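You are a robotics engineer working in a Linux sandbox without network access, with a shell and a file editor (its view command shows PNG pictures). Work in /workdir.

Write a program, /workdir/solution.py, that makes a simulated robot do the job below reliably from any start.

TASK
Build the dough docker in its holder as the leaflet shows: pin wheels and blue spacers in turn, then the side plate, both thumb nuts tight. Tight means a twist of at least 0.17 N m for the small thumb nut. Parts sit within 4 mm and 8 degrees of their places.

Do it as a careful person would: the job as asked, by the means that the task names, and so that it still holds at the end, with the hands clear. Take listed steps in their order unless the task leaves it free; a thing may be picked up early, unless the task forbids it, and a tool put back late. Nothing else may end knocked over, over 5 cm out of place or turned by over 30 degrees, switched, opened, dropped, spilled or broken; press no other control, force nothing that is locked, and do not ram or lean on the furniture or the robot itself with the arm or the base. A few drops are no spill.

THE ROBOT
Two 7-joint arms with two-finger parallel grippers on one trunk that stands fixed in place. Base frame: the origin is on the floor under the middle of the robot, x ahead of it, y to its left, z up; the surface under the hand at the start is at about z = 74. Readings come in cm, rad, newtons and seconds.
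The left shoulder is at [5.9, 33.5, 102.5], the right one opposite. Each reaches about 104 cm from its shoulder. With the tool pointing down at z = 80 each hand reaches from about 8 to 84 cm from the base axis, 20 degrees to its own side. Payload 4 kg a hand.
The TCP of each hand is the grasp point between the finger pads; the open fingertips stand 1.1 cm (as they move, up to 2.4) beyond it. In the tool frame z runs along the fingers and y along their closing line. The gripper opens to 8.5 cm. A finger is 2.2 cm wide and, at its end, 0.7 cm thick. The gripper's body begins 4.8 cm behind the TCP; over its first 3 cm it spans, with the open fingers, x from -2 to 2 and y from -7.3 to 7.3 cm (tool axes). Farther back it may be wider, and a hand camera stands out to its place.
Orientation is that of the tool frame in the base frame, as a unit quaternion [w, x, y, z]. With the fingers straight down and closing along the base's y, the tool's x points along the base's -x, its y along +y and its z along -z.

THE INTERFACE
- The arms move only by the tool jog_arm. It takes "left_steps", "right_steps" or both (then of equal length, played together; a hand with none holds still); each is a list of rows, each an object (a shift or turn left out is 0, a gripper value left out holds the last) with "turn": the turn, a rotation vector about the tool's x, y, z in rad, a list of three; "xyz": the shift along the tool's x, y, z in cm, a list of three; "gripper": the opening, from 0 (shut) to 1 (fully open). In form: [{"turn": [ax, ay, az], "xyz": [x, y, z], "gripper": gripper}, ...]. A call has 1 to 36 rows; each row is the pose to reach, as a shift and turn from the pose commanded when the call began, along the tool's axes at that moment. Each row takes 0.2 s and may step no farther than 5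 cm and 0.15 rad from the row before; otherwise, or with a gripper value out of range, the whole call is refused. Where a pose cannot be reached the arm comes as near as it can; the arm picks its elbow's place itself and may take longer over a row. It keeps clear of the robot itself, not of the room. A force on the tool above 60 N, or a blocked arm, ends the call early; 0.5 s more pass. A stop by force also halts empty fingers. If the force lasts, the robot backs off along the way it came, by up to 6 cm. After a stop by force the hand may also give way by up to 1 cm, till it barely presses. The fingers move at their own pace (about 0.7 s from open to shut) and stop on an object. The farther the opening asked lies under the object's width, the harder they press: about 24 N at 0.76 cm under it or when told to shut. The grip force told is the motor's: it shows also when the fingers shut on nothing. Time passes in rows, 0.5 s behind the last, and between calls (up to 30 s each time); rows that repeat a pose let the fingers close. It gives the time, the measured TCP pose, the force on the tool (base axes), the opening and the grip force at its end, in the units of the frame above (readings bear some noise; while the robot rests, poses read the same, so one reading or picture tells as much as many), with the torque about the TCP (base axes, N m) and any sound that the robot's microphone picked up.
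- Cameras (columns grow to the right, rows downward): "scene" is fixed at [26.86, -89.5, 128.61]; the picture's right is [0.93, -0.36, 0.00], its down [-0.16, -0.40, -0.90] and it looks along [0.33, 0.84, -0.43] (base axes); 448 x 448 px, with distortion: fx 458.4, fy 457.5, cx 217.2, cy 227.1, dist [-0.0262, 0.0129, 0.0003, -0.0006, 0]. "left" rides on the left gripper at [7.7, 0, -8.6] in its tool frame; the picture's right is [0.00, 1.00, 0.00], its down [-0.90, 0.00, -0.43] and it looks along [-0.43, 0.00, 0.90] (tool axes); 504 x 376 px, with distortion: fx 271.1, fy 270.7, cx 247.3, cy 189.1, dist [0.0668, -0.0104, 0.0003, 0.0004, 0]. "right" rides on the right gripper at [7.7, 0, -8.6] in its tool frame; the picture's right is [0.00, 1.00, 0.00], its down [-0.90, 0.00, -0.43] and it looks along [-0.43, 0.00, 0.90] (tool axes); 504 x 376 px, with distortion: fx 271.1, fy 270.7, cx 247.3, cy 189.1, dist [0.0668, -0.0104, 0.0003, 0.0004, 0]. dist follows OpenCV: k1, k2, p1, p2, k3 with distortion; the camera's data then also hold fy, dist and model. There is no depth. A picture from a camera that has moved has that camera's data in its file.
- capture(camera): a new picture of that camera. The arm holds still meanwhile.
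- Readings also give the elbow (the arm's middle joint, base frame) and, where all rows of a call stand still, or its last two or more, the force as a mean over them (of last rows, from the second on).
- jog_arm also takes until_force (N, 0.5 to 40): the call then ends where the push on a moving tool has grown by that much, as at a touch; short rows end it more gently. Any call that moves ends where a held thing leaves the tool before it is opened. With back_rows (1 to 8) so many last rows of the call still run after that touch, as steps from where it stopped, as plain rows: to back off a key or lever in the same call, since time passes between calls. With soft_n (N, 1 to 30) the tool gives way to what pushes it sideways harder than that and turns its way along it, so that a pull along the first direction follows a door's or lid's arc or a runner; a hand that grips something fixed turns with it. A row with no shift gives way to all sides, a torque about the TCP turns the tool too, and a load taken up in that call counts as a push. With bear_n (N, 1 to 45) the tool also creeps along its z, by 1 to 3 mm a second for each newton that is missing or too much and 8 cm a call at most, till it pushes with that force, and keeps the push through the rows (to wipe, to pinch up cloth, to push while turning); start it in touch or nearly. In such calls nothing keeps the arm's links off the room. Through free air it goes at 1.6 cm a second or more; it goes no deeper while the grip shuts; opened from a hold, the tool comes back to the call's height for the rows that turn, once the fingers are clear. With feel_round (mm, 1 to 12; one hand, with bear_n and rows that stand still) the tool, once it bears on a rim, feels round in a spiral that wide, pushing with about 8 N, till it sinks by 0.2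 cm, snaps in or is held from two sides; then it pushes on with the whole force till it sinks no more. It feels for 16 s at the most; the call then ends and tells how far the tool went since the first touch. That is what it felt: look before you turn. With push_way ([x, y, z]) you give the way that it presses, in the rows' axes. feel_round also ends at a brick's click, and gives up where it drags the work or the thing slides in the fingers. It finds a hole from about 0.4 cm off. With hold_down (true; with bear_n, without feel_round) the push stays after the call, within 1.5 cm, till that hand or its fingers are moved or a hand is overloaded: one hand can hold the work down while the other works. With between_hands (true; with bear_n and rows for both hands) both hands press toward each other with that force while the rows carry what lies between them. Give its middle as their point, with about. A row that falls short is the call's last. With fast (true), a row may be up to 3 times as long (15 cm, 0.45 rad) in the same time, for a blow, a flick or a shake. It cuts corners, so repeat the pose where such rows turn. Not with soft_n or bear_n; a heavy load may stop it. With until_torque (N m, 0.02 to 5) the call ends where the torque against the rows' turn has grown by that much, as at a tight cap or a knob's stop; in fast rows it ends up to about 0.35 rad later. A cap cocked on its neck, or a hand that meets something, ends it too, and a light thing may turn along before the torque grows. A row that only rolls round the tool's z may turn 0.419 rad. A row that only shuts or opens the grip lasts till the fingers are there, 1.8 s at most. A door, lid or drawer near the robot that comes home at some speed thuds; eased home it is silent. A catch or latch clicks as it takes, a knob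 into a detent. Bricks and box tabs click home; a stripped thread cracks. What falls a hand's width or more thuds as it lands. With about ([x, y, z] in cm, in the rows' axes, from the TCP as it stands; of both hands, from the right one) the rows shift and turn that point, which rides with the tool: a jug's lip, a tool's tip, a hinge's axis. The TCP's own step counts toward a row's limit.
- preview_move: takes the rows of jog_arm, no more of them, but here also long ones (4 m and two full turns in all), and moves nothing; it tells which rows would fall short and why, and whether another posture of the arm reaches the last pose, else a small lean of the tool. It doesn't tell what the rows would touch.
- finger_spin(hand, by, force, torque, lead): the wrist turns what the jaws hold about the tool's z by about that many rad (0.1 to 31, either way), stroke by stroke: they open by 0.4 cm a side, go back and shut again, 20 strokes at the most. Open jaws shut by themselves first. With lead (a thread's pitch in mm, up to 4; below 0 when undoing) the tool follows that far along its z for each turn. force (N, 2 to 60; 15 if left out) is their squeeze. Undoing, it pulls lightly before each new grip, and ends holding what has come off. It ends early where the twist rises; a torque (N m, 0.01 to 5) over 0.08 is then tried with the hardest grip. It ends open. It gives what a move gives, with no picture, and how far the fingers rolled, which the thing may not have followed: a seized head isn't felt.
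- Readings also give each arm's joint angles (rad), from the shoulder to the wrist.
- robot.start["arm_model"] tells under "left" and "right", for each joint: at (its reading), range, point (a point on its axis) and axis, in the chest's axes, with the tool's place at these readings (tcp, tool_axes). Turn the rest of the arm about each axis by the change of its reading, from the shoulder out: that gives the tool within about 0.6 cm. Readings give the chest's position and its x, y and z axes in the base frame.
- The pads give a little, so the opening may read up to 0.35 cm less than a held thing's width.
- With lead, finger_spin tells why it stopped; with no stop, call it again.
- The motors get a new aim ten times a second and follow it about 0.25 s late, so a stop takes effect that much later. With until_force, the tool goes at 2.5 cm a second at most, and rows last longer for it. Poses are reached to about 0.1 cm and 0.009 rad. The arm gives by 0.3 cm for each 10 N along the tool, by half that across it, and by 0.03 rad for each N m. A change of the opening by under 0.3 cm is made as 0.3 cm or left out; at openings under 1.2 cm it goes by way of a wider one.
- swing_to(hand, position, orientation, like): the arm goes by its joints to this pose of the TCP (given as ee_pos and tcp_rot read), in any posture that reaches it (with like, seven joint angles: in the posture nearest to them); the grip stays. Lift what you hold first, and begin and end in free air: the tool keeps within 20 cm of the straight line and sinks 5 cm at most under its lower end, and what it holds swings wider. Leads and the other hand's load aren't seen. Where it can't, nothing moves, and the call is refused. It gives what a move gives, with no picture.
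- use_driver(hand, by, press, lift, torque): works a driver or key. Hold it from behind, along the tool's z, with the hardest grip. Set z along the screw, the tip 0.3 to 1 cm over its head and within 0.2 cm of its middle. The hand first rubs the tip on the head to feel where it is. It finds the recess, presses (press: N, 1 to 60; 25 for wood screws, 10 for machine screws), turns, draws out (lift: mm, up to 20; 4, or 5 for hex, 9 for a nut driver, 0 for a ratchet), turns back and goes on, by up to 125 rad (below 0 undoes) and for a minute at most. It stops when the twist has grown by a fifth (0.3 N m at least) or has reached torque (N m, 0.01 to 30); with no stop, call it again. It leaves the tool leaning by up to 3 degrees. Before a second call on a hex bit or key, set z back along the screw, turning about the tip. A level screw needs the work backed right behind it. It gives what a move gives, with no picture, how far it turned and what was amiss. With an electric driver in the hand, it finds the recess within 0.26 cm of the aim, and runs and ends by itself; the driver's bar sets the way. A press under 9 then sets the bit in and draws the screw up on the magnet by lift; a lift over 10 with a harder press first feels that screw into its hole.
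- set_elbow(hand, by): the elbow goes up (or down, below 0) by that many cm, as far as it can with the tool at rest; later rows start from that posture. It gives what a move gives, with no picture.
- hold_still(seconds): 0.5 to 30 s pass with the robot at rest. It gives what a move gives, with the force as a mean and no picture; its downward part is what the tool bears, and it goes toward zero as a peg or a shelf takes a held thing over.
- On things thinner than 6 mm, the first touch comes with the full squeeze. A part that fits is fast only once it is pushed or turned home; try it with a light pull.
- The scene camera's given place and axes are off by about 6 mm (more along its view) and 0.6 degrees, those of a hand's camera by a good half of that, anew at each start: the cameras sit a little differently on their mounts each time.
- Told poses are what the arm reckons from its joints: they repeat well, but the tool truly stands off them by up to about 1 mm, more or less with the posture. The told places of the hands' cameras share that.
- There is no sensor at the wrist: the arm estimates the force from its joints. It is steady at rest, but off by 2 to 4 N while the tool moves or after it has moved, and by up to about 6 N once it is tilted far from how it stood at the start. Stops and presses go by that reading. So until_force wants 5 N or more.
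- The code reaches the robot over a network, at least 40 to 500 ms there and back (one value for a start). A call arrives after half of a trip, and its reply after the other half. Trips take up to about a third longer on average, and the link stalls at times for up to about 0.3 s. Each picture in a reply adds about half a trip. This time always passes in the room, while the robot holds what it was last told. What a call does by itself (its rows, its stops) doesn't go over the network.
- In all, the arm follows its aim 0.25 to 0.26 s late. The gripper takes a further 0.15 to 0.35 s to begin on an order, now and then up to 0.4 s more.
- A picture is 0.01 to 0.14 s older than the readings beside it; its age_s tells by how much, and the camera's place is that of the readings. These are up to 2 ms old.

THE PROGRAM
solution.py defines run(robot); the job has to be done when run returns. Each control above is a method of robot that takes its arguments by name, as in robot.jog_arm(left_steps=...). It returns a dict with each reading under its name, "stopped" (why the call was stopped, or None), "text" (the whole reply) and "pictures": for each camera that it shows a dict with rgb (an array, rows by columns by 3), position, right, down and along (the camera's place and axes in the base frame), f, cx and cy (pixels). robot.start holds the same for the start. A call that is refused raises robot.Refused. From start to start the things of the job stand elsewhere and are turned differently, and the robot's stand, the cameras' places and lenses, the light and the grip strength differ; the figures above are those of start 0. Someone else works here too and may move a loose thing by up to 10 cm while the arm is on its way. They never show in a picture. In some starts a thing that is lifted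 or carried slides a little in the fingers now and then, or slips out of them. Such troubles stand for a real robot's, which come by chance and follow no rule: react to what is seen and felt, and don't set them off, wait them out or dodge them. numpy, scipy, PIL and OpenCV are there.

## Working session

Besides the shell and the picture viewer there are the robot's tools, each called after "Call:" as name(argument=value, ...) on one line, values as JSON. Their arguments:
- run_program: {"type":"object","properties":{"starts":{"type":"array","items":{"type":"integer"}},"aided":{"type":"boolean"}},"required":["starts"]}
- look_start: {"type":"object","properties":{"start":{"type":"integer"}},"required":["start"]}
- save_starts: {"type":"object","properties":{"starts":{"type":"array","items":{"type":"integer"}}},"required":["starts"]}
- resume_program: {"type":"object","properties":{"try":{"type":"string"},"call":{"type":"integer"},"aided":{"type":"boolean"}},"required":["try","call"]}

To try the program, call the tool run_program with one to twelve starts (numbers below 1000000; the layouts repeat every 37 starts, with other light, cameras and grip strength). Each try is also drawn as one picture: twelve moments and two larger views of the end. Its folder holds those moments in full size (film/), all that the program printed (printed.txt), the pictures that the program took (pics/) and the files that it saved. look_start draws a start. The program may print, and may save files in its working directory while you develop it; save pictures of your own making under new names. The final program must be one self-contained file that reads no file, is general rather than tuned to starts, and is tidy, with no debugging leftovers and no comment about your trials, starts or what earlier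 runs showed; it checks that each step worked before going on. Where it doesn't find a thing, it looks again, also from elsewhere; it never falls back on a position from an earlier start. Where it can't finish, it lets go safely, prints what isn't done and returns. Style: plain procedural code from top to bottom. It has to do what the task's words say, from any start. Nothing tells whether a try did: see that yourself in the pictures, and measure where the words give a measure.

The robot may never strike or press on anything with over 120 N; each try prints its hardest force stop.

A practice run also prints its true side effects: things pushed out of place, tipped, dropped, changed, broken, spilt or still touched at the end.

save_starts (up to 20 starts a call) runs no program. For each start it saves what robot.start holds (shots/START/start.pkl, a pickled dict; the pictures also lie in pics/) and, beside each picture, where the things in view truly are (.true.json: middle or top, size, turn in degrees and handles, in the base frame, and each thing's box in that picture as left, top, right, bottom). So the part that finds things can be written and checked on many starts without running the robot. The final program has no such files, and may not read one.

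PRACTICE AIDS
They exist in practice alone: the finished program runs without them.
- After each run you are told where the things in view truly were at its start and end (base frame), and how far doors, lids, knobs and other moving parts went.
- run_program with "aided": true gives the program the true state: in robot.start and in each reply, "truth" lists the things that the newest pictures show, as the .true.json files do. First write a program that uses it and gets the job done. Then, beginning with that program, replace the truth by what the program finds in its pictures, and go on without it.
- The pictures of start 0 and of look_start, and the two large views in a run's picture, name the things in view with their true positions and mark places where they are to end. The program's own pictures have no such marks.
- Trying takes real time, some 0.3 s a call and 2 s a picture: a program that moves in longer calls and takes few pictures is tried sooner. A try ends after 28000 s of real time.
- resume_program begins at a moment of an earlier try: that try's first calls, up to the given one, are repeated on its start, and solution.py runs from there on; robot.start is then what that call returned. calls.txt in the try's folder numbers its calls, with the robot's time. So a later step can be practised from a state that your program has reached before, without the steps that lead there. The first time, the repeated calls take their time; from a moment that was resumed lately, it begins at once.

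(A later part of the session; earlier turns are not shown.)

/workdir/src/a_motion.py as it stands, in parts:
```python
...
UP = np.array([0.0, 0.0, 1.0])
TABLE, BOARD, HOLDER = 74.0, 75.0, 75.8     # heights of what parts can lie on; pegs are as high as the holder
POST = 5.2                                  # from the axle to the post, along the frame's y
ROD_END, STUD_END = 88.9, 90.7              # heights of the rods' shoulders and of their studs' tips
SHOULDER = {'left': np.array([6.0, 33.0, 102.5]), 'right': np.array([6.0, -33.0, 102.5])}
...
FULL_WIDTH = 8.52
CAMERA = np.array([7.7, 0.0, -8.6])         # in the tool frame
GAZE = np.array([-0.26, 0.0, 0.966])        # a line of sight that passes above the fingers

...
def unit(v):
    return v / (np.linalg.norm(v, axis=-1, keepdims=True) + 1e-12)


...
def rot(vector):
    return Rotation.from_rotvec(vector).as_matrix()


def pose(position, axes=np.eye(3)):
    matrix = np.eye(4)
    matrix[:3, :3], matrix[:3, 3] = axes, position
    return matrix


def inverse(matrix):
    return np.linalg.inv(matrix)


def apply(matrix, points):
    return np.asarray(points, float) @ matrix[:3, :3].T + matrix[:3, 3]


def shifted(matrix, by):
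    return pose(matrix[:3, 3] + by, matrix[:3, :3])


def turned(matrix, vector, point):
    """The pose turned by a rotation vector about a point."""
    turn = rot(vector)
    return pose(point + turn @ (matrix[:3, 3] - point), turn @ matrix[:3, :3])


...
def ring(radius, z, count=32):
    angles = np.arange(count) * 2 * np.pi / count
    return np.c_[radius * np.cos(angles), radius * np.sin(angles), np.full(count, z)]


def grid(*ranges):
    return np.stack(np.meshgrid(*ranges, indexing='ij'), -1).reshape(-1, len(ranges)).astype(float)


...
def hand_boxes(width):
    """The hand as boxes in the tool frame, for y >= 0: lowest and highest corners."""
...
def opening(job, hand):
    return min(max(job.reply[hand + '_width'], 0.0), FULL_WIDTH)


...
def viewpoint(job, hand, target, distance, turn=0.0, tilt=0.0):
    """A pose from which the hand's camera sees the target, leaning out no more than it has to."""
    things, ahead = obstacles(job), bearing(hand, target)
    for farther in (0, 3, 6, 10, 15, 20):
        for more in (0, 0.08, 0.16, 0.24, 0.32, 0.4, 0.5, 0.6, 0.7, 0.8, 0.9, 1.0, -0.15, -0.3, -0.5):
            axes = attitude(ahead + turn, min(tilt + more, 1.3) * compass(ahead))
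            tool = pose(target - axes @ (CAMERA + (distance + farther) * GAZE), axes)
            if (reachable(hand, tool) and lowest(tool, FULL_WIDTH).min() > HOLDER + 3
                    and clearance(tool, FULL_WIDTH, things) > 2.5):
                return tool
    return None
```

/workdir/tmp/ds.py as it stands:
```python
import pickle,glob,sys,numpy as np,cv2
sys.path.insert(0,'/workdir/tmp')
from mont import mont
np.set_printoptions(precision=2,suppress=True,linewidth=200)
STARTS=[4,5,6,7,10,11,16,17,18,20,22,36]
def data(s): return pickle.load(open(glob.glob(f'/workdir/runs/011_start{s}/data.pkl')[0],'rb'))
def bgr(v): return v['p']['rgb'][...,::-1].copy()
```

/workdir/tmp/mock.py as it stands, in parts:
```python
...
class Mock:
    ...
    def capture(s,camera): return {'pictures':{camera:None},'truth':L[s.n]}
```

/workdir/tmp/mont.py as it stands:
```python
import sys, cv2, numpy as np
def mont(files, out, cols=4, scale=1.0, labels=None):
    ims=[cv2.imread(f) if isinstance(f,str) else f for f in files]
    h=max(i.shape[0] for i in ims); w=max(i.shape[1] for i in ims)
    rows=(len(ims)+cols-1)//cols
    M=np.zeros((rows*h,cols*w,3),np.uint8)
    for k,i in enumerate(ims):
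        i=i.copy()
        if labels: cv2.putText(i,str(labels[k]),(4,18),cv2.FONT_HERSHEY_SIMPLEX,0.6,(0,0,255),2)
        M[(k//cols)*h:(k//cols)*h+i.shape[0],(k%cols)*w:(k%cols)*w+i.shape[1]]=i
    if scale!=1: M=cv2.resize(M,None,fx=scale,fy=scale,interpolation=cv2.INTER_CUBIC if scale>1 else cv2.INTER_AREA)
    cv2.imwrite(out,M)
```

View /workdir/tmp/a.png

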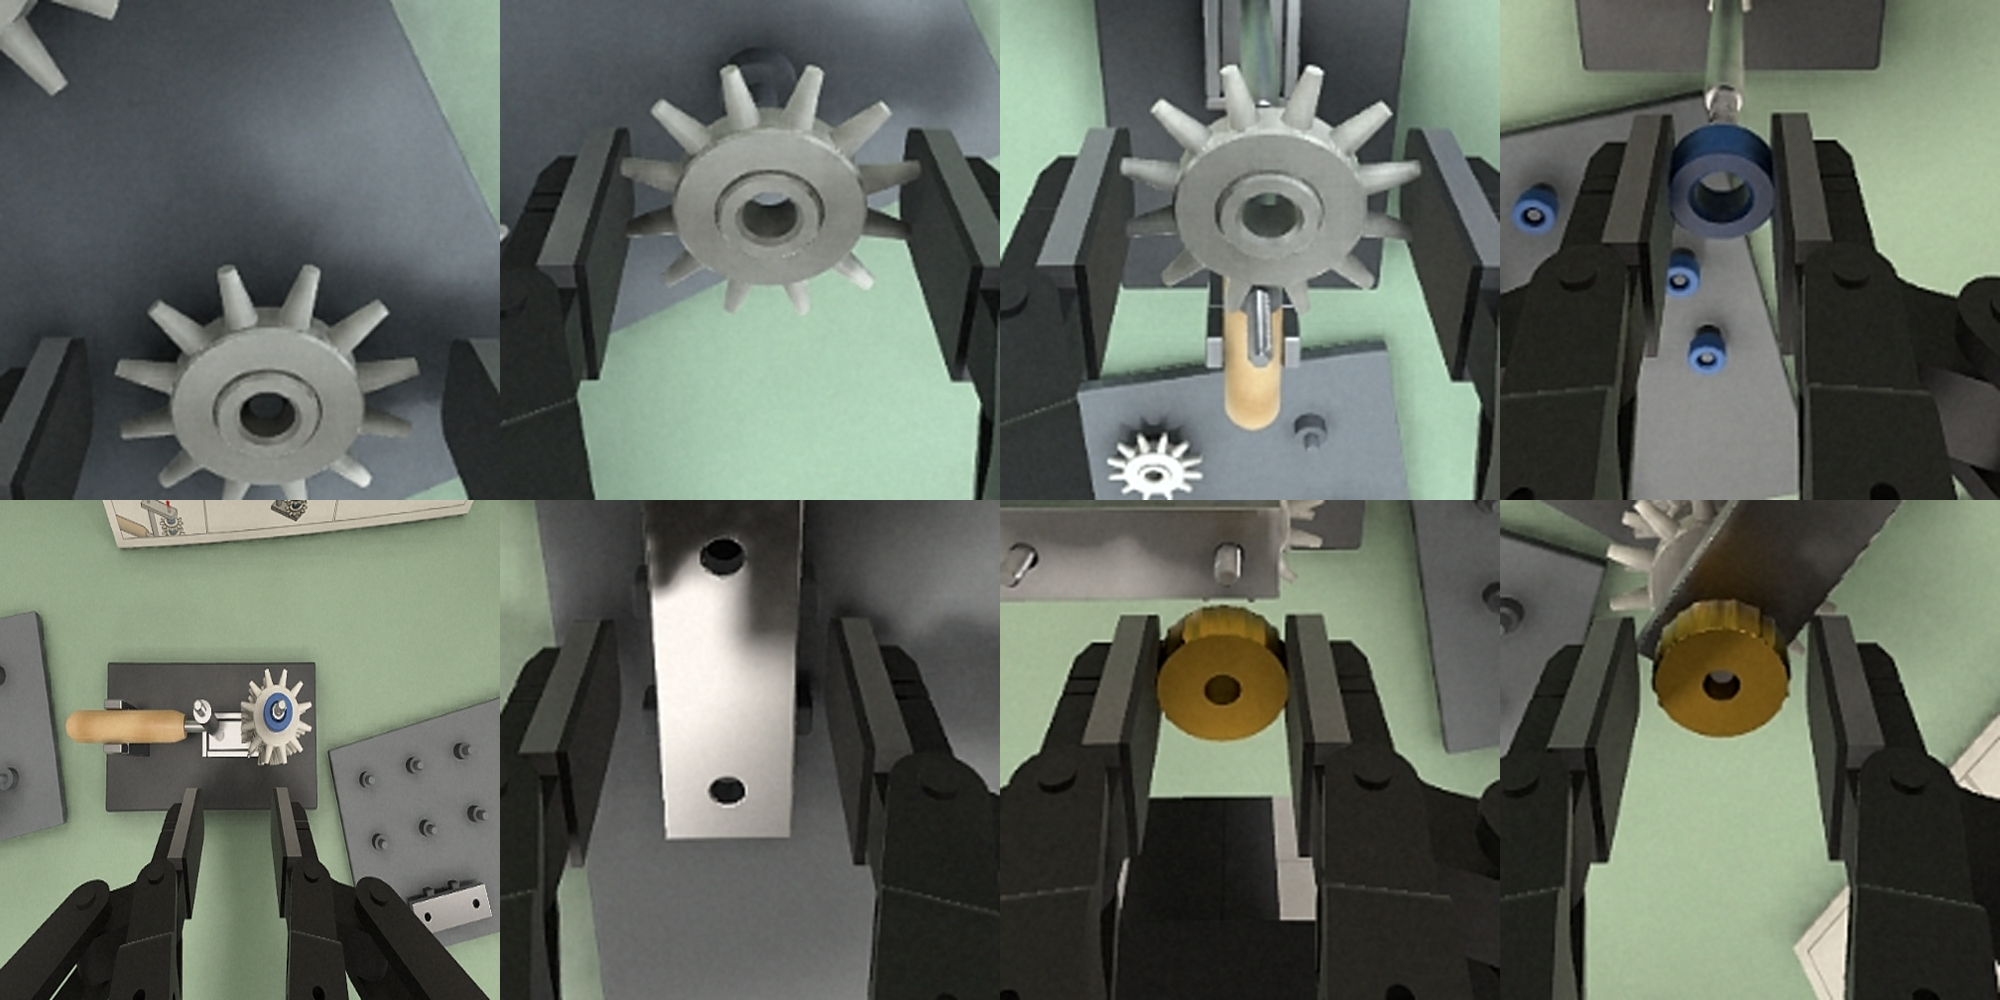

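```bash
cd /workdir && cat > src/b_models.py <<'EOF'


# ---------------------------------------------------------------- what the things look like

def solid(bottom, top, place=np.eye(4), rounded=False, spacing=0.5):
    """A convex body between two outlines: its planes, and samples of its edges with the faces that meet there."""
    bottom, top = apply(place, bottom), apply(place, top)
    sides = unit(np.cross(np.roll(bottom, -1, 0) - bottom, top - bottom))
    cap = place[:3, 2]
    normals, anchors = np.vstack([sides, -cap, cap]), np.vstack([bottom, bottom[0], top[0]])
    edges = []
    for k in range(len(bottom)):
        for a, b, other, sharp in ((bottom[k], bottom[(k + 1) % len(bottom)], -cap, True),
                                   (top[k], top[(k + 1) % len(top)], cap, True),
                                   (bottom[k], top[k], sides[k - 1], not rounded)):
            count = int(np.ceil(np.linalg.norm(b - a) / spacing))
            edges += [np.r_[a + (b - a) * (i + 0.5) / count, (b - a) / count, sides[k], other, sharp]
                      for i in range(count)]
    return np.c_[normals, (normals * anchors).sum(1)], np.array(edges)


def cylinder(radius, low, high, place=np.eye(4), count=24, tip=None, spacing=0.5):
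    corner = 2 / (1 + np.cos(np.pi / count))
    return solid(ring(radius * corner, low, count), ring((tip or radius) * corner, high, count), place, True, spacing)


def block(low, high, spacing=0.5):
    outline = np.array([low[:2], [high[0], low[1]], high[:2], [low[0], high[1]]], float)
    return solid(np.c_[outline, [low[2]] * 4], np.c_[outline, [high[2]] * 4], spacing=spacing)


def rims(radius, heights, y=0.0):
    """A hole or a step, as edges that show while the face that they lie in does."""
    points = ring(radius, 0, 16)
    along = np.cross(UP, points) * 2 * np.pi / 16
    return np.vstack([np.c_[points + [0, y, z], along, np.tile(np.sign(z) * UP, (16, 2)), np.ones(16)] for z in heights])


def stacked(planes):
    most = max(map(len, planes))
    return np.array([np.vstack([p, np.tile(p[0], (most - len(p), 1))]) for p in planes])


def shape(solids, holes=(), tint=None, **more):
    """tint: the mix of red, green and blue in which the thing stands out from what is behind it."""
    return SimpleNamespace(planes=stacked([planes for planes, _ in solids]), tint=tint,
                           edges=np.vstack([edges for _, edges in solids] + list(holes)), **more)


PINS = [pose([0, 0, 0], rot(k * np.pi / 6 * UP) @ rot([0, np.pi / 2, 0])) for k in range(12)]
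ON_POST = pose([0, POST, 0])
KINDS = {
    'wheel': shape([cylinder(1.6, -0.4, 0.4), cylinder(0.85, -0.55, 0.55)]
                   + [cylinder(0.3, 1.6, 2.7, pin, 8, 0.14, 0.4) for pin in PINS],
                   [rims(0.5, (-0.55, 0.55))], tint=np.array([0.6, 0.6, 0.6]),
                   height=1.1, width=5.23, filling=np.vstack([ring(2.2, 0, 18), ring(1.0, 0, 6)])),
    'spacer': shape([cylinder(1.0, -0.45, 0.45)], [rims(0.5, (-0.45, 0.45))], tint=np.array([-1.0, 0.0, 1.0]),
                    height=0.9, width=2.0, filling=ring(0.6, 0, 8)),
    'plate': shape([block([-1.3, -3.9, -0.3], [1.3, 3.9, 0.3])],
                   [rims(0.37, (-0.3, 0.3), y) for y in (-POST / 2, POST / 2)],
                   height=0.6, width=2.6, filling=grid([-1, 0, 1], np.linspace(-3.6, 3.6, 13), [0])),
    'nut': shape([cylinder(1.22, -0.3, 0.75), cylinder(0.7, -0.75, -0.3)], [rims(0.3, (-0.75, 0.75))],
                 tint=np.array([1.0, 0.0, -1.0]), height=1.5, width=2.4, filling=ring(0.55, 0.1, 8)),
    'holder': shape([block([-6.5, -6.2, TABLE], [6.5, 18.2, HOLDER], 1.5)], tint=np.array([-0.6, -0.6, -0.6])),
    'rods': shape([cylinder(0.45, 76.8, ROD_END, count=16), cylinder(0.3, ROD_END, STUD_END, count=16, spacing=0.25),
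                   cylinder(0.6, 76.8, ROD_END, ON_POST, 16), cylinder(0.3, ROD_END, STUD_END, ON_POST, 16, spacing=0.25)]),
}
EOF
cat > src/c_vision.py <<'EOF'


# ---------------------------------------------------------------- seeing

def as_view(job, hand, picture):
    left, _, right = np.linalg.svd(np.array([picture['right'], picture['down'], picture['along']], float).T)
    camera = pose(picture['position'] - job.camera_offset[hand], left @ right)
    rgb = cv2.GaussianBlur(picture['rgb'].astype(np.float32), (0, 0), 0.7)
    return SimpleNamespace(hand=hand, camera=camera, tool=camera @ inverse(MOUNT), width=opening(job, hand), rgb=rgb,
                           slopes=[cv2.Sobel(rgb, -1, *way, scale=1 / 8) for way in ((1, 0), (0, 1))],
                           focus=np.array([picture['f'], picture['fy']]), middle=np.array([picture['cx'], picture['cy']]),
                           dist=picture['dist'])


def look(job, hand):
    return as_view(job, hand, job.robot.capture(camera=hand)['pictures'][hand])


def eye(job, view):
    """The camera's pose, corrected by what is known of its seat on the hand."""
    return view.camera @ job.seat[view.hand]


def project(job, view, points):
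    """Pixels of points. What lies behind the camera or far to its side lands well outside the picture."""
    camera = eye(job, view)
    local = (points - camera[:3, 3]) @ camera[:3, :3]
    flat = np.clip(local[..., :2] / np.maximum(local[..., 2:], 1e-3), -1.6, 1.6)
    x, y, square = flat[..., 0], flat[..., 1], (flat ** 2).sum(-1)
    k1, k2, p1, p2, k3 = view.dist
    bent = flat * (1 + square * (k1 + square * (k2 + square * k3)))[..., None]
    bent += np.stack([2 * p1 * x * y + p2 * (square + 2 * x * x), p1 * (square + 2 * y * y) + 2 * p2 * x * y], -1)
    return bent * view.focus + view.middle


def in_picture(view, pixels):
    return ((pixels > 2) & (pixels < np.array(view.rgb.shape[1::-1]) - 3)).all(-1)


def pick_out(image, pixels):
    return cv2.remap(image, pixels.astype(np.float32), None, cv2.INTER_LINEAR, borderMode=cv2.BORDER_REPLICATE)


def crossing(planes, points, camera):
    """Whether the lines of sight to points pass through any of the bodies before them, and anywhere."""
    toward = unit(camera - points)
    depth = planes[..., 3] - 0.015 - np.einsum('kfi,si->skf', planes[..., :3], points, optimize=True)
    rate = np.einsum('kfi,si->skf', planes[..., :3], toward, optimize=True) + 1e-9
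    enter, leave = np.where(rate < 0, depth / rate, -1e9).max(2), np.where(rate > 0, depth / rate, 1e9).min(2)
    ahead = (leave > np.maximum(enter, 0)) & (enter < np.linalg.norm(camera - points, axis=1)[:, None])
    return ahead.any(1), (leave > enter).any(1)


def behind_fingers(job, view, points):
    boxes = hand_boxes(view.width)[:5] + [[-0.1, -0.03, 0], [0.1, 0.1, 0.1]]
    boxes = np.vstack([boxes, np.sort(boxes * [1, -1, 1], axis=1)])
    back = inverse(view.tool)
    camera = apply(back, eye(job, view)[:3, 3])
    rays = (apply(back, points) - camera + 1e-9).astype(np.float32)
    hidden = np.zeros(len(points), bool)
    for low, high in (boxes - camera).astype(np.float32):
        a, b = low / rays, high / rays
        hidden |= np.maximum(np.minimum(a, b).max(1), 0) < np.minimum(np.maximum(a, b).min(1), 1)
    return hidden


def outline(job, view, thing, others):
    """The thing's edges that the view shows: points and lengths in its own axes, the way out, and if they are its contour."""
    model, camera = KINDS[thing.kind], eye(job, view)[:3, 3]
    own = apply(inverse(thing.pose), camera)
    points, along, first, second, sharp = np.split(model.edges, [3, 6, 9, 12], axis=1)
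    facing = np.c_[((own - points) * first).sum(1) > 0, ((own - points) * second).sum(1) > 0].sum(1)
    shown = (facing == 1) | ((facing == 2) & (sharp[:, 0] > 0))
    points, along, first, second = points[shown], along[shown], first[shown], second[shown]
    out = unit(np.cross(along, own - points))
    out *= np.where((out * (first + second)).sum(1) < 0, -1, 1)[:, None]
    hidden, inner = crossing(model.planes, points + 0.03 * out, own)
    placed = apply(thing.pose, points)
    hidden |= behind_fingers(job, view, placed) | ~in_picture(view, project(job, view, placed))
    for other in others:
        back = inverse(other.pose)
        hidden |= crossing(KINDS[other.kind].planes, apply(back, placed), apply(back, camera))[0]
    return points[~hidden], along[~hidden], out[~hidden], ~inner[~hidden]


def match(job, view, thing, edges, blur):
    """Seeks each of the edges in the picture, about blur pixels far.

    Gives the points, how their pixels move across the edge as they move, the gap to the edge found,
    how well it fits (0 to 1), and the lengths in pixels.
    """
    points, along, out, contour = edges
    points, axes, camera = apply(thing.pose, points), thing.pose[:3, :3], eye(job, view)[:3, 3]
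    pixels = project(job, view, points)
    moves = (project(job, view, points[:, None] + 0.01 * np.eye(3)) - pixels[:, None]) / 0.01
    tangents = np.einsum('si,sij->sj', along @ axes.T, moves)
    normals = unit(tangents[:, ::-1] * [1, -1])
    normals *= np.where(np.einsum('si,sij,sj->s', out @ axes.T, moves, normals) < 0, -1, 1)[:, None]
    steps = np.arange(-np.ceil(4 * blur) - 1, np.ceil(4 * blur) + 2) / 2
    probes = pixels[:, None] + steps[:, None] * normals[:, None]
    du, dv = (pick_out(slope, probes) for slope in view.slopes)
    nu, nv = normals.T[:, :, None, None]
    across, lengthwise = du * nu + dv * nv, du * nv - dv * nu
    strength = np.linalg.norm(across, axis=2)
    upright = strength ** 2 / (strength ** 2 + 4 * (lengthwise ** 2).sum(2) + 1e-3)
    tint = KINDS[thing.kind].tint
    if tint is not None:
        strength = np.where(contour[:, None], np.maximum(-1.5 * across @ tint, 0.15 * strength), strength)
    before, peak, after = strength[:, :-2], strength[:, 1:-1], strength[:, 2:]
    gaps = steps[1:-1] + 0.25 * (before - after) / np.minimum(before - 2 * peak + after, -1e-6)
    fits = (peak >= before) * (peak > after) * upright[:, 1:-1] * peak ** 2 / (peak ** 2 + 6.0 ** 2)
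    fits = fits * np.exp(-0.5 * np.minimum(gaps / blur, 10) ** 2)
    best = np.arange(len(points)), fits.argmax(1)
    return (points, np.einsum('sij,sj->si', moves, normals), np.clip(gaps[best], -2 * blur, 2 * blur), fits[best],
            np.linalg.norm(tangents, axis=1))


def nudged(matrix, change, middle):
    return shifted(turned(matrix, change[3:], middle), change[:3])


def adjust(job, things, views, slack, blurs=(3, 2, 2, 1.3, 1.3, 0.9, 0.9), others=(), seat=None):
    """Moves the things till their edges lie on those in the views, and tells how well each then fits.

    slack: six columns of likely shifts and turns. seat: a hand whose camera's seat is adjusted along with them.
    """
    size = 6 * len(things) + 6
    state, starts, old_seat = np.zeros(size), [thing.pose for thing in things], job.seat.get(seat)
    for number, blur in enumerate(blurs):
        matrix, pull, scores = np.eye(size), -state.copy(), np.zeros((len(things), 2))
        if number % 2 == 0:
            outlines = [(k, view, outline(job, view, thing, others)) for k, thing in enumerate(things) for view in views]
        for k, view, edges in outlines:
            if len(edges[0]) < 5:
                continue
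            points, rates, gaps, fits, lengths = match(job, view, things[k], edges, blur)
            camera, rows = eye(job, view), np.zeros((len(points), size))
            rows[:, 6 * k:6 * k + 6] = np.c_[rates, np.cross(points - middle_of(things[k]), rates)] @ slack
            if view.hand == seat:
                rows[:, -6:] = -np.c_[rates @ camera[:3, :3], np.cross(points - camera[:3, 3], rates) @ camera[:3, :3]] * SEAT_SLACK
            weights = fits * np.minimum(lengths, 6) / (8 * blur ** 2)
            matrix += rows.T @ (rows * weights[:, None])
            pull += rows.T @ (gaps * weights)
            scores[k] += fits @ lengths, lengths.sum()
        state += np.linalg.solve(matrix, pull)
        for k, thing in enumerate(things):
            thing.pose = starts[k]
            thing.pose = nudged(starts[k], slack @ state[6 * k:6 * k + 6], middle_of(thing))
        if seat:
            job.seat[seat] = old_seat @ nudged(np.eye(4), SEAT_SLACK * state[-6:], np.zeros(3))
    for thing, (found, length) in zip(things, scores):
        thing.score, thing.length = found / (length + 15), length
EOF
cat > tmp/lib.py <<'EOF'
import sys,glob,time; sys.path.insert(0,'/workdir/tmp')
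from ds import *
for f in sorted(glob.glob('/workdir/src/[a-z]_*.py')): exec(compile(open(f).read(),f,'exec'))
NAMES={'pin wheel':'wheel','spacer ring':'spacer','side plate':'plate','small thumb nut':'nut'}
def newjob():
    return SimpleNamespace(reply=None,seat={h:np.eye(4) for h in SHOULDER},camera_offset={h:np.zeros(3) for h in SHOULDER},frame=None,leaflet=np.zeros((0,4)),loose=[],built=[],aim={})
def mkview(job,d):
    job.reply=d['r']; v=as_view(job,d['h'],d['p']); v.raw=d['p']['rgb']; return v
def load(s):
    D=data(s); job=newjob()
    for h in SHOULDER:
        o=[]
        for d in D['views']:
            if d['h']==h: v=mkview(job,d); o.append(v.tool[:3,3]-d['r'][h+'_ee_pos'])
        job.camera_offset[h]=np.median(o,0)
    return job,[mkview(job,d) for d in D['views']],D['things']
def truth_parts(T):
    out=[]
    for t in T:
        if t['name'] in NAMES:
            k=NAMES[t['name']]; c=np.array(t['centre'],float)
            if not t['tilt']: c[2]={'wheel':76.35,'spacer':76.25,'plate':76.1,'nut':c[2]+.05}[k]
            out.append(SimpleNamespace(kind=k,pose=pose(c,rot(np.radians(t['yaw']-(90 if k=='plate' else 0))*UP)),tilt=t['tilt']))
    return out
def truth_frame(T):
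    t=[t for t in T if t['name']=='docker frame'][0]
    return pose([t['centre'][0],t['centre'][1]-8.3,0])
def overlay(job,view,things,size=400,others=(),margin=10,box=None):
    P=[];
    for t in things:
        e=outline(job,view,t,others)
        if len(e[0]): P.append(np.c_[project(job,view,apply(t.pose,e[0])),e[3]])
    if not P: return np.zeros((size,size,3),np.uint8)
    P=np.vstack(P); c=(P[:,:2].min(0)+P[:,:2].max(0))/2; r=(P[:,:2].max(0)-P[:,:2].min(0)).max()/2+margin
    k=size/(2*r); M=np.array([[k,0,-(c[0]-r)*k],[0,k,-(c[1]-r)*k]])
    im=cv2.warpAffine(np.ascontiguousarray(view.raw[...,::-1]),M,(size,size),flags=cv2.INTER_CUBIC)
    for u,v,o in P: cv2.circle(im,(int(round((u-c[0]+r)*k*16)),int(round((v-c[1]+r)*k*16))),20,(0,0,255) if o else (255,0,255),-1,cv2.LINE_AA,4)
    return im
EOF
python3 - <<'EOF'
import re
s=open('/workdir/src/a_motion.py').read()
s=s.replace("CAMERA = np.array([7.7, 0.0, -8.6])         # in the tool frame\n","""MOUNT = np.array([[0, -0.9025, -0.4307, 7.7], [1, 0, 0, 0], [0, -0.4307, 0.9025, -8.66], [0, 0, 0, 1]])  # camera on tool
SEAT_SLACK = np.array([0.25, 0.25, 0.3, 0.007, 0.007, 0.007])                    # how far off its mount it may sit
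""").replace("(CAMERA + (distance","(MOUNT[:3, 3] + (distance")
open('/workdir/src/a_motion.py','w').write(s)
s=open('/workdir/src/c_vision.py').read()
s=s.replace("def nudged(","def middle_of(thing):\n    return apply(thing.pose, KINDS[thing.kind].middle)\n\n\ndef nudged(")
open('/workdir/src/c_vision.py','w').write(s)
s=open('/workdir/src/b_models.py').read()
s=s.replace("tint=None, **more):","tint=None, middle=(0, 0, 0), **more):").replace("tint=tint,\n","tint=tint, middle=middle,\n")
s=s.replace("tint=np.array([-0.6, -0.6, -0.6])),","tint=np.array([-0.6, -0.6, -0.6]), middle=(0, 6, HOLDER)),").replace("16, spacing=0.25)]),","16, spacing=0.25)], middle=(0, POST / 2, ROD_END)),")
open('/workdir/src/b_models.py','w').write(s)
EOF
cat > tmp/t4.py <<'EOF'
from lib import *
np.set_printoptions(precision=3,suppress=True,linewidth=200)
FLAT=np.diag([.4,.4,.01,0,0,.1])
for s in STARTS:
    job,V,T=load(s); P=truth_parts(T); t0=time.time()
    for h,kind,idx in (('right','spacer',[0,1,3,4,5,6,7]),('left','wheel',[15,16,17,18,19,20])):
        th=[p for p in P if p.kind==kind]; tp=np.array([p.pose[:3,3] for p in th])
        adjust(job,th,[V[i] for i in idx],FLAT,(6,5,4,3,2,2,1.3,1.3,.9,.9),seat=h)
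        e=np.array([p.pose[:3,3] for p in th])-tp
        print(s,h,job.seat[h][:3,3],np.degrees(Rotation.from_matrix(job.seat[h][:3,:3]).as_rotvec()),'err',e.mean(0),e.std(0),np.array([p.score for p in th]).round(2),round(time.time()-t0,1))
    pickle.dump(job.seat,open(f'/workdir/tmp/seat{s}.pkl','wb'))
    if s==4:
        ims=[overlay(job,V[i],[P[k]]) for i,k in ((4,1),(5,3),(6,5),(0,1),(18,2),(19,2),(20,2),(15,2))]
        mont(ims,'/workdir/tmp/a.png',4)
EOF
cd tmp && python3 t4.py
```

```text
4 right [ 0.03   0.177 -0.42 ] [-0.197 -0.146 -0.018] err [-0.041 -0.014  0.   ] [0.03  0.032 0.001] [0.75 0.73 0.73 0.75 0.73 0.7 ] 0.3
4 left [-0.086  0.162  0.483] [ 0.086 -0.003 -0.218] err [ 0.004 -0.016  0.005] [0.029 0.035 0.002] [0.53 0.52 0.51 0.54 0.55 0.51] 1.1
5 right [-0.011  0.096 -0.278] [-0.089 -0.089  0.449] err [-0.054 -0.013 -0.001] [0.013 0.011 0.001] [0.71 0.72 0.74 0.72 0.73 0.71] 0.3
5 left [ 0.033 -0.49  -0.507] [-0.097  0.1   -0.207] err [-0.044 -0.03   0.002] [0.026 0.033 0.001] [0.6  0.59 0.57 0.6  0.6  0.59] 1.2
6 right [ 0.108 -0.043 -0.149] [ 0.139 -0.03   0.12 ] err [ 0.023 -0.049  0.001] [0.024 0.026 0.   ] [0.72 0.69 0.72 0.71 0.71 0.69] 0.3
6 left [-0.086 -0.078  0.362] [ 0.076 -0.065  0.158] err [-0.008 -0.011  0.005] [0.041 0.007 0.001] [0.58 0.58 0.56 0.56 0.57 0.56] 1.2
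7 right [ 0.192 -0.222  0.074] [-0.4   -0.323  0.001] err [ 0.023 -0.018 -0.   ] [0.034 0.02  0.001] [0.68 0.65 0.69 0.69 0.7  0.68] 0.3
7 left [-0.032  0.153  0.031] [-0.171 -0.041 -0.05 ] err [-0.01  -0.038  0.004] [0.041 0.035 0.002] [0.59 0.6  0.57 0.59 0.59 0.56] 1.1
10 right [ 0.035  0.102 -0.343] [ 0.128  0.068 -0.259] err [-0.029  0.021 -0.001] [0.025 0.029 0.001] [0.67 0.64 0.69 0.67 0.69 0.68] 0.3
10 left [-0.156 -0.222 -0.547] [-0.006  0.032 -0.103] err [0.056 0.065 0.004] [0.024 0.035 0.001] [0.57 0.57 0.56 0.57 0.58 0.56] 1.1
11 right [-0.402  0.203  0.026] [-0.191  0.132 -0.217] err [-0.101  0.058 -0.   ] [0.029 0.031 0.001] [0.69 0.7  0.71 0.7  0.71 0.68] 0.3
11 left [-0.102 -0.15   0.57 ] [-0.367 -0.54  -0.751] err [ 0.065 -0.072 -0.   ] [0.041 0.042 0.002] [0.56 0.54 0.51 0.54 0.53 0.52] 1.1
16 right [0.049 0.11  0.111] [ 0.112 -0.428  0.697] err [-0.142  0.022 -0.002] [0.007 0.044 0.001] [0.55 0.55 0.56 0.61 0.59 0.58] 0.3
16 left [-0.2   -0.039  0.745] [0.171 0.004 0.011] err [-0.046 -0.082  0.01 ] [0.027 0.03  0.002] [0.56 0.57 0.55 0.56 0.57 0.55] 1.2
17 right [ 0.207 -0.017  0.313] [ 0.008  0.235 -0.295] err [-0.074  0.077 -0.003] [0.027 0.026 0.001] [0.7  0.69 0.71 0.71 0.7  0.67] 0.3
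17 left [ 0.002  0.093 -0.489] [-0.276 -0.165 -0.195] err [ 0.015 -0.048  0.006] [0.038 0.032 0.001] [0.56 0.58 0.57 0.57 0.57 0.54] 1.1
18 right [-0.022 -0.212 -0.077] [ 0.146  0.063 -0.091] err [-0.046  0.009  0.001] [0.015 0.036 0.   ] [0.75 0.75 0.74 0.75 0.73 0.74] 0.3
18 left [ 0.015  0.043 -0.061] [-0.145 -0.03   0.116] err [ 0.016 -0.008  0.007] [0.028 0.027 0.001] [0.55 0.57 0.55 0.55 0.56 0.55] 1.2
20 right [-0.38   0.037 -0.208] [-0.39  -0.2    0.714] err [-0.122  0.008 -0.003] [0.032 0.013 0.   ] [0.67 0.65 0.66 0.71 0.7  0.66] 0.3
20 left [ 0.296 -0.481  0.587] [-0.293  0.    -0.056] err [ 0.003 -0.034  0.006] [0.013 0.012 0.001] [0.56 0.57 0.55 0.56 0.56 0.55] 1.3
22 right [ 0.415 -0.173 -0.136] [-0.253 -0.2    0.2  ] err [-0.011 -0.01   0.002] [0.005 0.007 0.001] [0.72 0.71 0.72 0.71 0.72 0.71] 0.3
22 left [-0.073 -0.053  1.096] [0.263 0.449 0.072] err [0.047 0.022 0.006] [0.033 0.036 0.001] [0.6  0.6  0.57 0.6  0.6  0.57] 1.2
36 right [-0.131 -0.336 -0.223] [-0.177  0.241  0.119] err [-0.04  -0.073  0.001] [0.004 0.006 0.   ] [0.68 0.67 0.69 0.7  0.69 0.67] 0.3
36 left [0.301 0.246 0.387] [-0.194  0.037  0.345] err [-0.129  0.054 -0.   ] [0.062 0.085 0.003] [0.5  0.48 0.44 0.45 0.5  0.44] 1.2
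```

View /workdir/tmp/a.png

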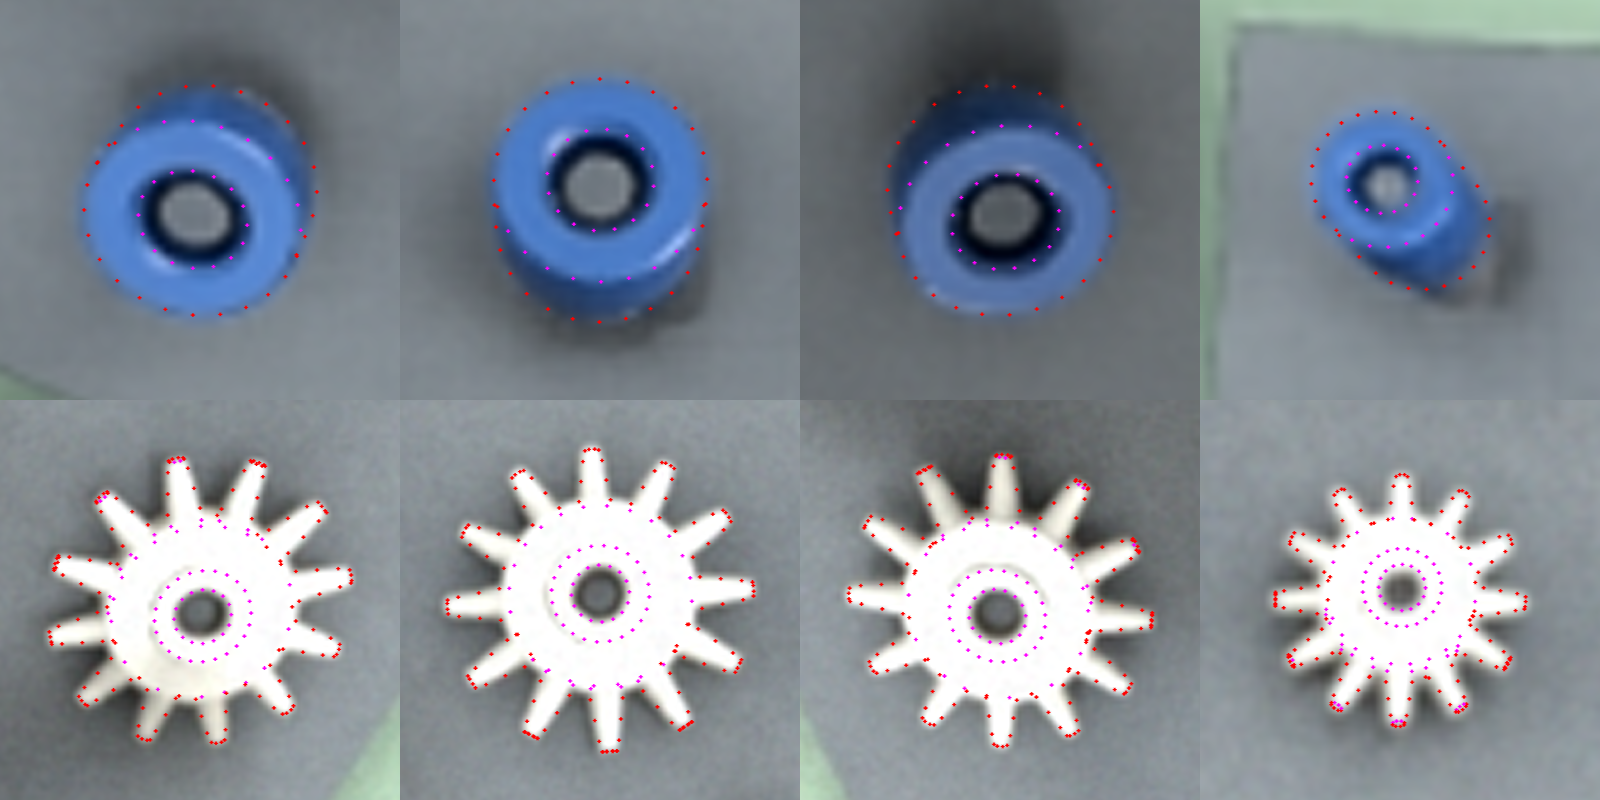

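```bash
cd /workdir/tmp && cat > t5.py <<'EOF'
from lib import *
np.set_printoptions(precision=3,suppress=True,linewidth=200)
L=lambda f: pickle.load(open(f,'rb'))
FLAT=np.diag([.4,.4,.01,0,0,.1])
job=newjob()
S={}
for run in ('004','007','008','009'):
    for f in sorted(glob.glob(f'/workdir/runs/{run}_start0/snap*.pkl')):
        d=L(f); v=mkview(job,d); v.truth=d['truth']; v.r=d['r']; S[run+f.split('snap')[1][:3]]=v; v.tag=f.split('_')[-1][:-4]
print([(k,v.hand[0],v.tag) for k,v in S.items() if k[:3] in ('007',)][:12])
T=L('layouts.pkl')[0]; P=truth_parts(T)
for h,kind,tag in (('right','spacer','spacers'),('left','wheel','wheels')):
    th=[p for p in P if p.kind==kind]; tp=np.array([p.pose[:3,3] for p in th]); V=[v for v in S.values() if v.tag==tag]
    print([v.hand for v in V])
    adjust(job,th,V,FLAT,(6,5,4,3,2,2,1.3,1.3,.9,.9),seat=h)
    e=np.array([p.pose[:3,3] for p in th])-tp
    print(h,job.seat[h][:3,3],np.degrees(Rotation.from_matrix(job.seat[h][:3,:3]).as_rotvec()),'err',e.mean(0),e.std(0),np.array([p.score for p in th]).round(2))
pickle.dump((job,S),open('s0.pkl','wb'))
for k in ('007001','007002','007003','007004','007007','007009','008004','008005','008013','009003'):
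    v=S[k]; print(k,v.hand,v.tag,v.tool[:3,3],v.width,[(t['name'],t['centre'],t['yaw']) for t in v.truth if np.linalg.norm(t['centre']-v.tool[:3,3])<4])
EOF
python3 t5.py
```

```text
[('007001', 'l', 'pre'), ('007002', 'l', 'grip'), ('007003', 'l', 'lift'), ('007004', 'l', 'over'), ('007005', 'l', 'down'), ('007006', 'r', 'pre'), ('007007', 'r', 'grip'), ('007008', 'r', 'lift'), ('007009', 'r', 'over'), ('007010', 'r', 'down'), ('007011', 'l', 'over'), ('007012', 'l', 'down')]
['right', 'right', 'right', 'right', 'right', 'right', 'right', 'right', 'right']
right [ 0.273  0.143 -0.128] [-0.098  0.659 -0.02 ] err [-0.02  -0.045 -0.001] [0.038 0.057 0.001] [0.77 0.76 0.76 0.72 0.73 0.75]
['left', 'left', 'left', 'left', 'left', 'left']
left [0. 0. 0.] [0. 0. 0.] err [0. 0. 0.] [0. 0. 0.] [0. 0. 0. 0. 0. 0.]
007001 left pre [56.043 24.989 77.457] 6.65 [('pin wheel', [56.0, 25.1, 76.3], -65.0)]
007002 left grip [56.045 24.989 77.476] 5.23 [('pin wheel', [56.0, 25.0, 76.4], -65.0)]
007003 left lift [55.983 24.988 80.416] 5.23 [('pin wheel', [55.9, 25.0, 79.3], -65.0)]
007004 left over [59.486 -4.08  92.801] 5.23 [('pin wheel', [59.4, -4.0, 91.7], -135.0)]
007007 right grip [ 55.554 -16.026  77.972] 1.99 [('spacer ring', [55.6, -16.0, 76.3], -77.0)]
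007009 right over [59.478 -4.028 93.429] 1.97 [('spacer ring', [59.5, -4.0, 91.9], 35.0)]
008004 right pl [ 45.051 -24.026  77.925] 4.01 [('side plate', [45.1, -24.0, 76.1], -77.0)]
008005 right pl [ 45.096 -23.961  78.193] 2.59 [('side plate', [45.1, -24.0, 76.1], -77.0)]
008013 right nut [59.495 -4.038 96.25 ] 2.47 [('small thumb nut', [59.5, -4.0, 94.2], 10.0)]
009003 right nut [59.569 -4.082 92.299] 3.29 [('small thumb nut', [59.5, -3.9, 90.3], -5.0)]
```

```bash
cd /workdir/tmp && cat > t6.py <<'EOF'
from lib import *
np.set_printoptions(precision=3,suppress=True,linewidth=200)
job,S=pickle.load(open('s0.pkl','rb'))
FREE=np.diag([.3,.3,.3,.05,.05,.1])
def near(v,kind):
    p=[p for p in truth_parts([t for t in v.truth if np.linalg.norm(t['centre']-v.tool[:3,3])<4]) if p.kind==kind][0]
    p.pose[2,3]=[t['centre'][2] for t in v.truth if np.linalg.norm(t['centre']-v.tool[:3,3])<4 and NAMES.get(t['name'])==kind][0]; return p
def cases(kind,keys):
    out=[]
    for k in keys:
        try: p=near(S[k],kind)
        except IndexError: continue
        adjust(job,[p],[S[k]],FREE,(8,6,4,3,2,2,1.3,1.3,.9,.9)); out.append((k,p))
    return out
def calibrate(kind,make,x,C,fixed=()):
    base=vars(KINDS[kind]).copy()
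    def setm(x):
        m=make(**x); KINDS[kind].planes,KINDS[kind].edges=m.planes,m.edges
    def score(x):
        setm(x); tot=0
        for k,p in C:
            q=SimpleNamespace(kind=kind,pose=p.pose); adjust(job,[q],[S[k]],FREE,(1.3,.9,.8)); tot+=q.score
        return tot/len(C)
    for rnd in range(2):
        for n in x:
            if n in fixed: continue
            d=np.array([-.08,-.05,-.025,0,.025,.05,.08])/(1+rnd); sc=np.array([score({**x,n:x[n]+e}) for e in d])
            w=np.exp((sc-sc.max())/max(np.ptp(sc)*.15,1e-6)); x[n]=round(x[n]+w@d/w.sum(),3)
        print(kind,x,score(x))
        for k,p in C: adjust(job,[p],[S[k]],FREE,(2,1.3,.9,.9))
ims=[]
C=cases('wheel',['007001','007002','007003','007004','007011','007015','007019','007023'])
calibrate('wheel',lambda disc,dz,hub,root,tip,bore:shape([cylinder(disc,-dz,dz),cylinder(hub,-.55,.55)]+[cylinder(root,1.6,2.7,pin,8,tip,.4) for pin in PINS],[rims(bore,(-.55,.55))]),dict(disc=1.6,dz=.4,hub=.85,root=.3,tip=.14,bore=.5),C)
ims+=[overlay(job,S[k],[p]) for k,p in C[:4:3]]; print([(p.pose[:3,3],round(p.score,2)) for k,p in C])
C=cases('spacer',['007007','007008','007009','007013','007017','007021','007025','007029'])
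calibrate('spacer',lambda r,h,bore:shape([cylinder(r,-h,h)],[rims(bore,(-h,h))]),dict(r=1.,h=.45,bore=.5),C,('r',))
ims+=[overlay(job,S[k],[p]) for k,p in C[:3:2]]; print([(p.pose[:3,3],round(p.score,2)) for k,p in C])
C=cases('plate',['008%03d'%i for i in range(3,11)])
calibrate('plate',lambda w,l,h,bore:shape([block([-w,-l,-h],[w,l,h])],[rims(bore,(-h,h),y) for y in (-POST/2,POST/2)]),dict(w=1.3,l=3.9,h=.3,bore=.37),C)
ims+=[overlay(job,S[k],[p]) for k,p in C[1:5:3]]; print([(p.pose[:3,3],round(p.score,2)) for k,p in C])
C=cases('nut',['008%03d'%i for i in range(11,21)]+['009%03d'%i for i in range(1,7)])
calibrate('nut',lambda r,z,hub,bore:shape([cylinder(r,z,.75),cylinder(hub,-.75,z)],[rims(bore,(-.75,.75))]),dict(r=1.22,z=-.3,hub=.7,bore=.3),C,('r',))
ims+=[overlay(job,S[k],[p]) for k,p in C[1:5:3]]; print([(k,p.pose[:3,3],round(p.score,2)) for k,p in C])
mont(ims,'a.png',4)
EOF
python3 t6.py
```

```text
wheel {'disc': np.float64(1.653), 'dz': np.float64(0.432), 'hub': np.float64(0.864), 'root': np.float64(0.281), 'tip': np.float64(0.139), 'bore': np.float64(0.562)} 0.5629928863157775
wheel {'disc': np.float64(1.657), 'dz': np.float64(0.427), 'hub': np.float64(0.845), 'root': np.float64(0.283), 'tip': np.float64(0.135), 'bore': np.float64(0.566)} 0.5702798156965238
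[(array([55.951, 24.6  , 76.3  ]), np.float64(0.65)), (array([55.935, 24.557, 76.333]), np.float64(0.64)), (array([55.849, 24.569, 79.241]), np.float64(0.51)), (array([59.043, -4.109, 91.64 ]), np.float64(0.61)), (array([59.06 , -4.133, 91.731]), np.float64(0.58)), (array([59.067, -4.079, 91.711]), np.float64(0.56)), (array([59.087, -4.069, 91.629]), np.float64(0.55)), (array([59.099, -4.076, 91.698]), np.float64(0.58))]
spacer {'r': 1.0, 'h': np.float64(0.457), 'bore': np.float64(0.578)} 0.5563102953728684
spacer {'r': 1.0, 'h': np.float64(0.466), 'bore': np.float64(0.601)} 0.5867072445693953
[(array([ 55.354, -16.068,  76.096]), np.float64(0.5)), (array([ 55.38 , -16.075,  79.104]), np.float64(0.52)), (array([59.47 , -4.253, 91.729]), np.float64(0.63)), (array([59.461, -4.188, 91.592]), np.float64(0.6)), (array([59.455, -4.233, 91.577]), np.float64(0.64)), (array([59.475, -4.134, 91.604]), np.float64(0.62)), (array([59.432, -4.249, 91.672]), np.float64(0.63)), (array([59.509, -4.277, 91.59 ]), np.float64(0.62))]
plate {'w': np.float64(1.268), 'l': np.float64(3.9), 'h': np.float64(0.325), 'bore': np.float64(0.362)} 0.6765497219177834
plate {'w': np.float64(1.263), 'l': np.float64(3.884), 'h': np.float64(0.313), 'bore': np.float64(0.362)} 0.6931487514230983
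[(array([ 45.119, -23.973,  76.377]), np.float64(0.79)), (array([ 45.089, -23.904,  76.425]), np.float64(0.64)), (array([ 45.082, -24.063,  78.973]), np.float64(0.68)), (array([59.512, -1.493, 94.38 ]), np.float64(0.71)), (array([59.508, -1.498, 91.363]), np.float64(0.79)), (array([59.515, -1.438, 89.365]), np.float64(0.63))]
nut {'r': 1.22, 'z': np.float64(-0.242), 'hub': np.float64(0.7), 'bore': np.float64(0.338)} 0.6309919274982004
nut {'r': 1.22, 'z': np.float64(-0.211), 'hub': np.float64(0.7), 'bore': np.float64(0.339)} 0.6361791863307993
[('008012', array([ 51.531, -39.916,  75.591]), np.float64(0.68)), ('008013', array([59.275, -4.031, 94.041]), np.float64(0.69)), ('008014', array([59.287, -3.998, 91.915]), np.float64(0.65)), ('008015', array([59.275, -4.04 , 90.02 ]), np.float64(0.62)), ('008017', array([ 73.617, -43.521,  74.642]), np.float64(0.57)), ('009001', array([ 51.542, -39.911,  75.608]), np.float64(0.69)), ('009002', array([59.748, -4.057, 94.063]), np.float64(0.66)), ('009003', array([59.61 , -4.157, 90.141]), np.float64(0.59))]
```

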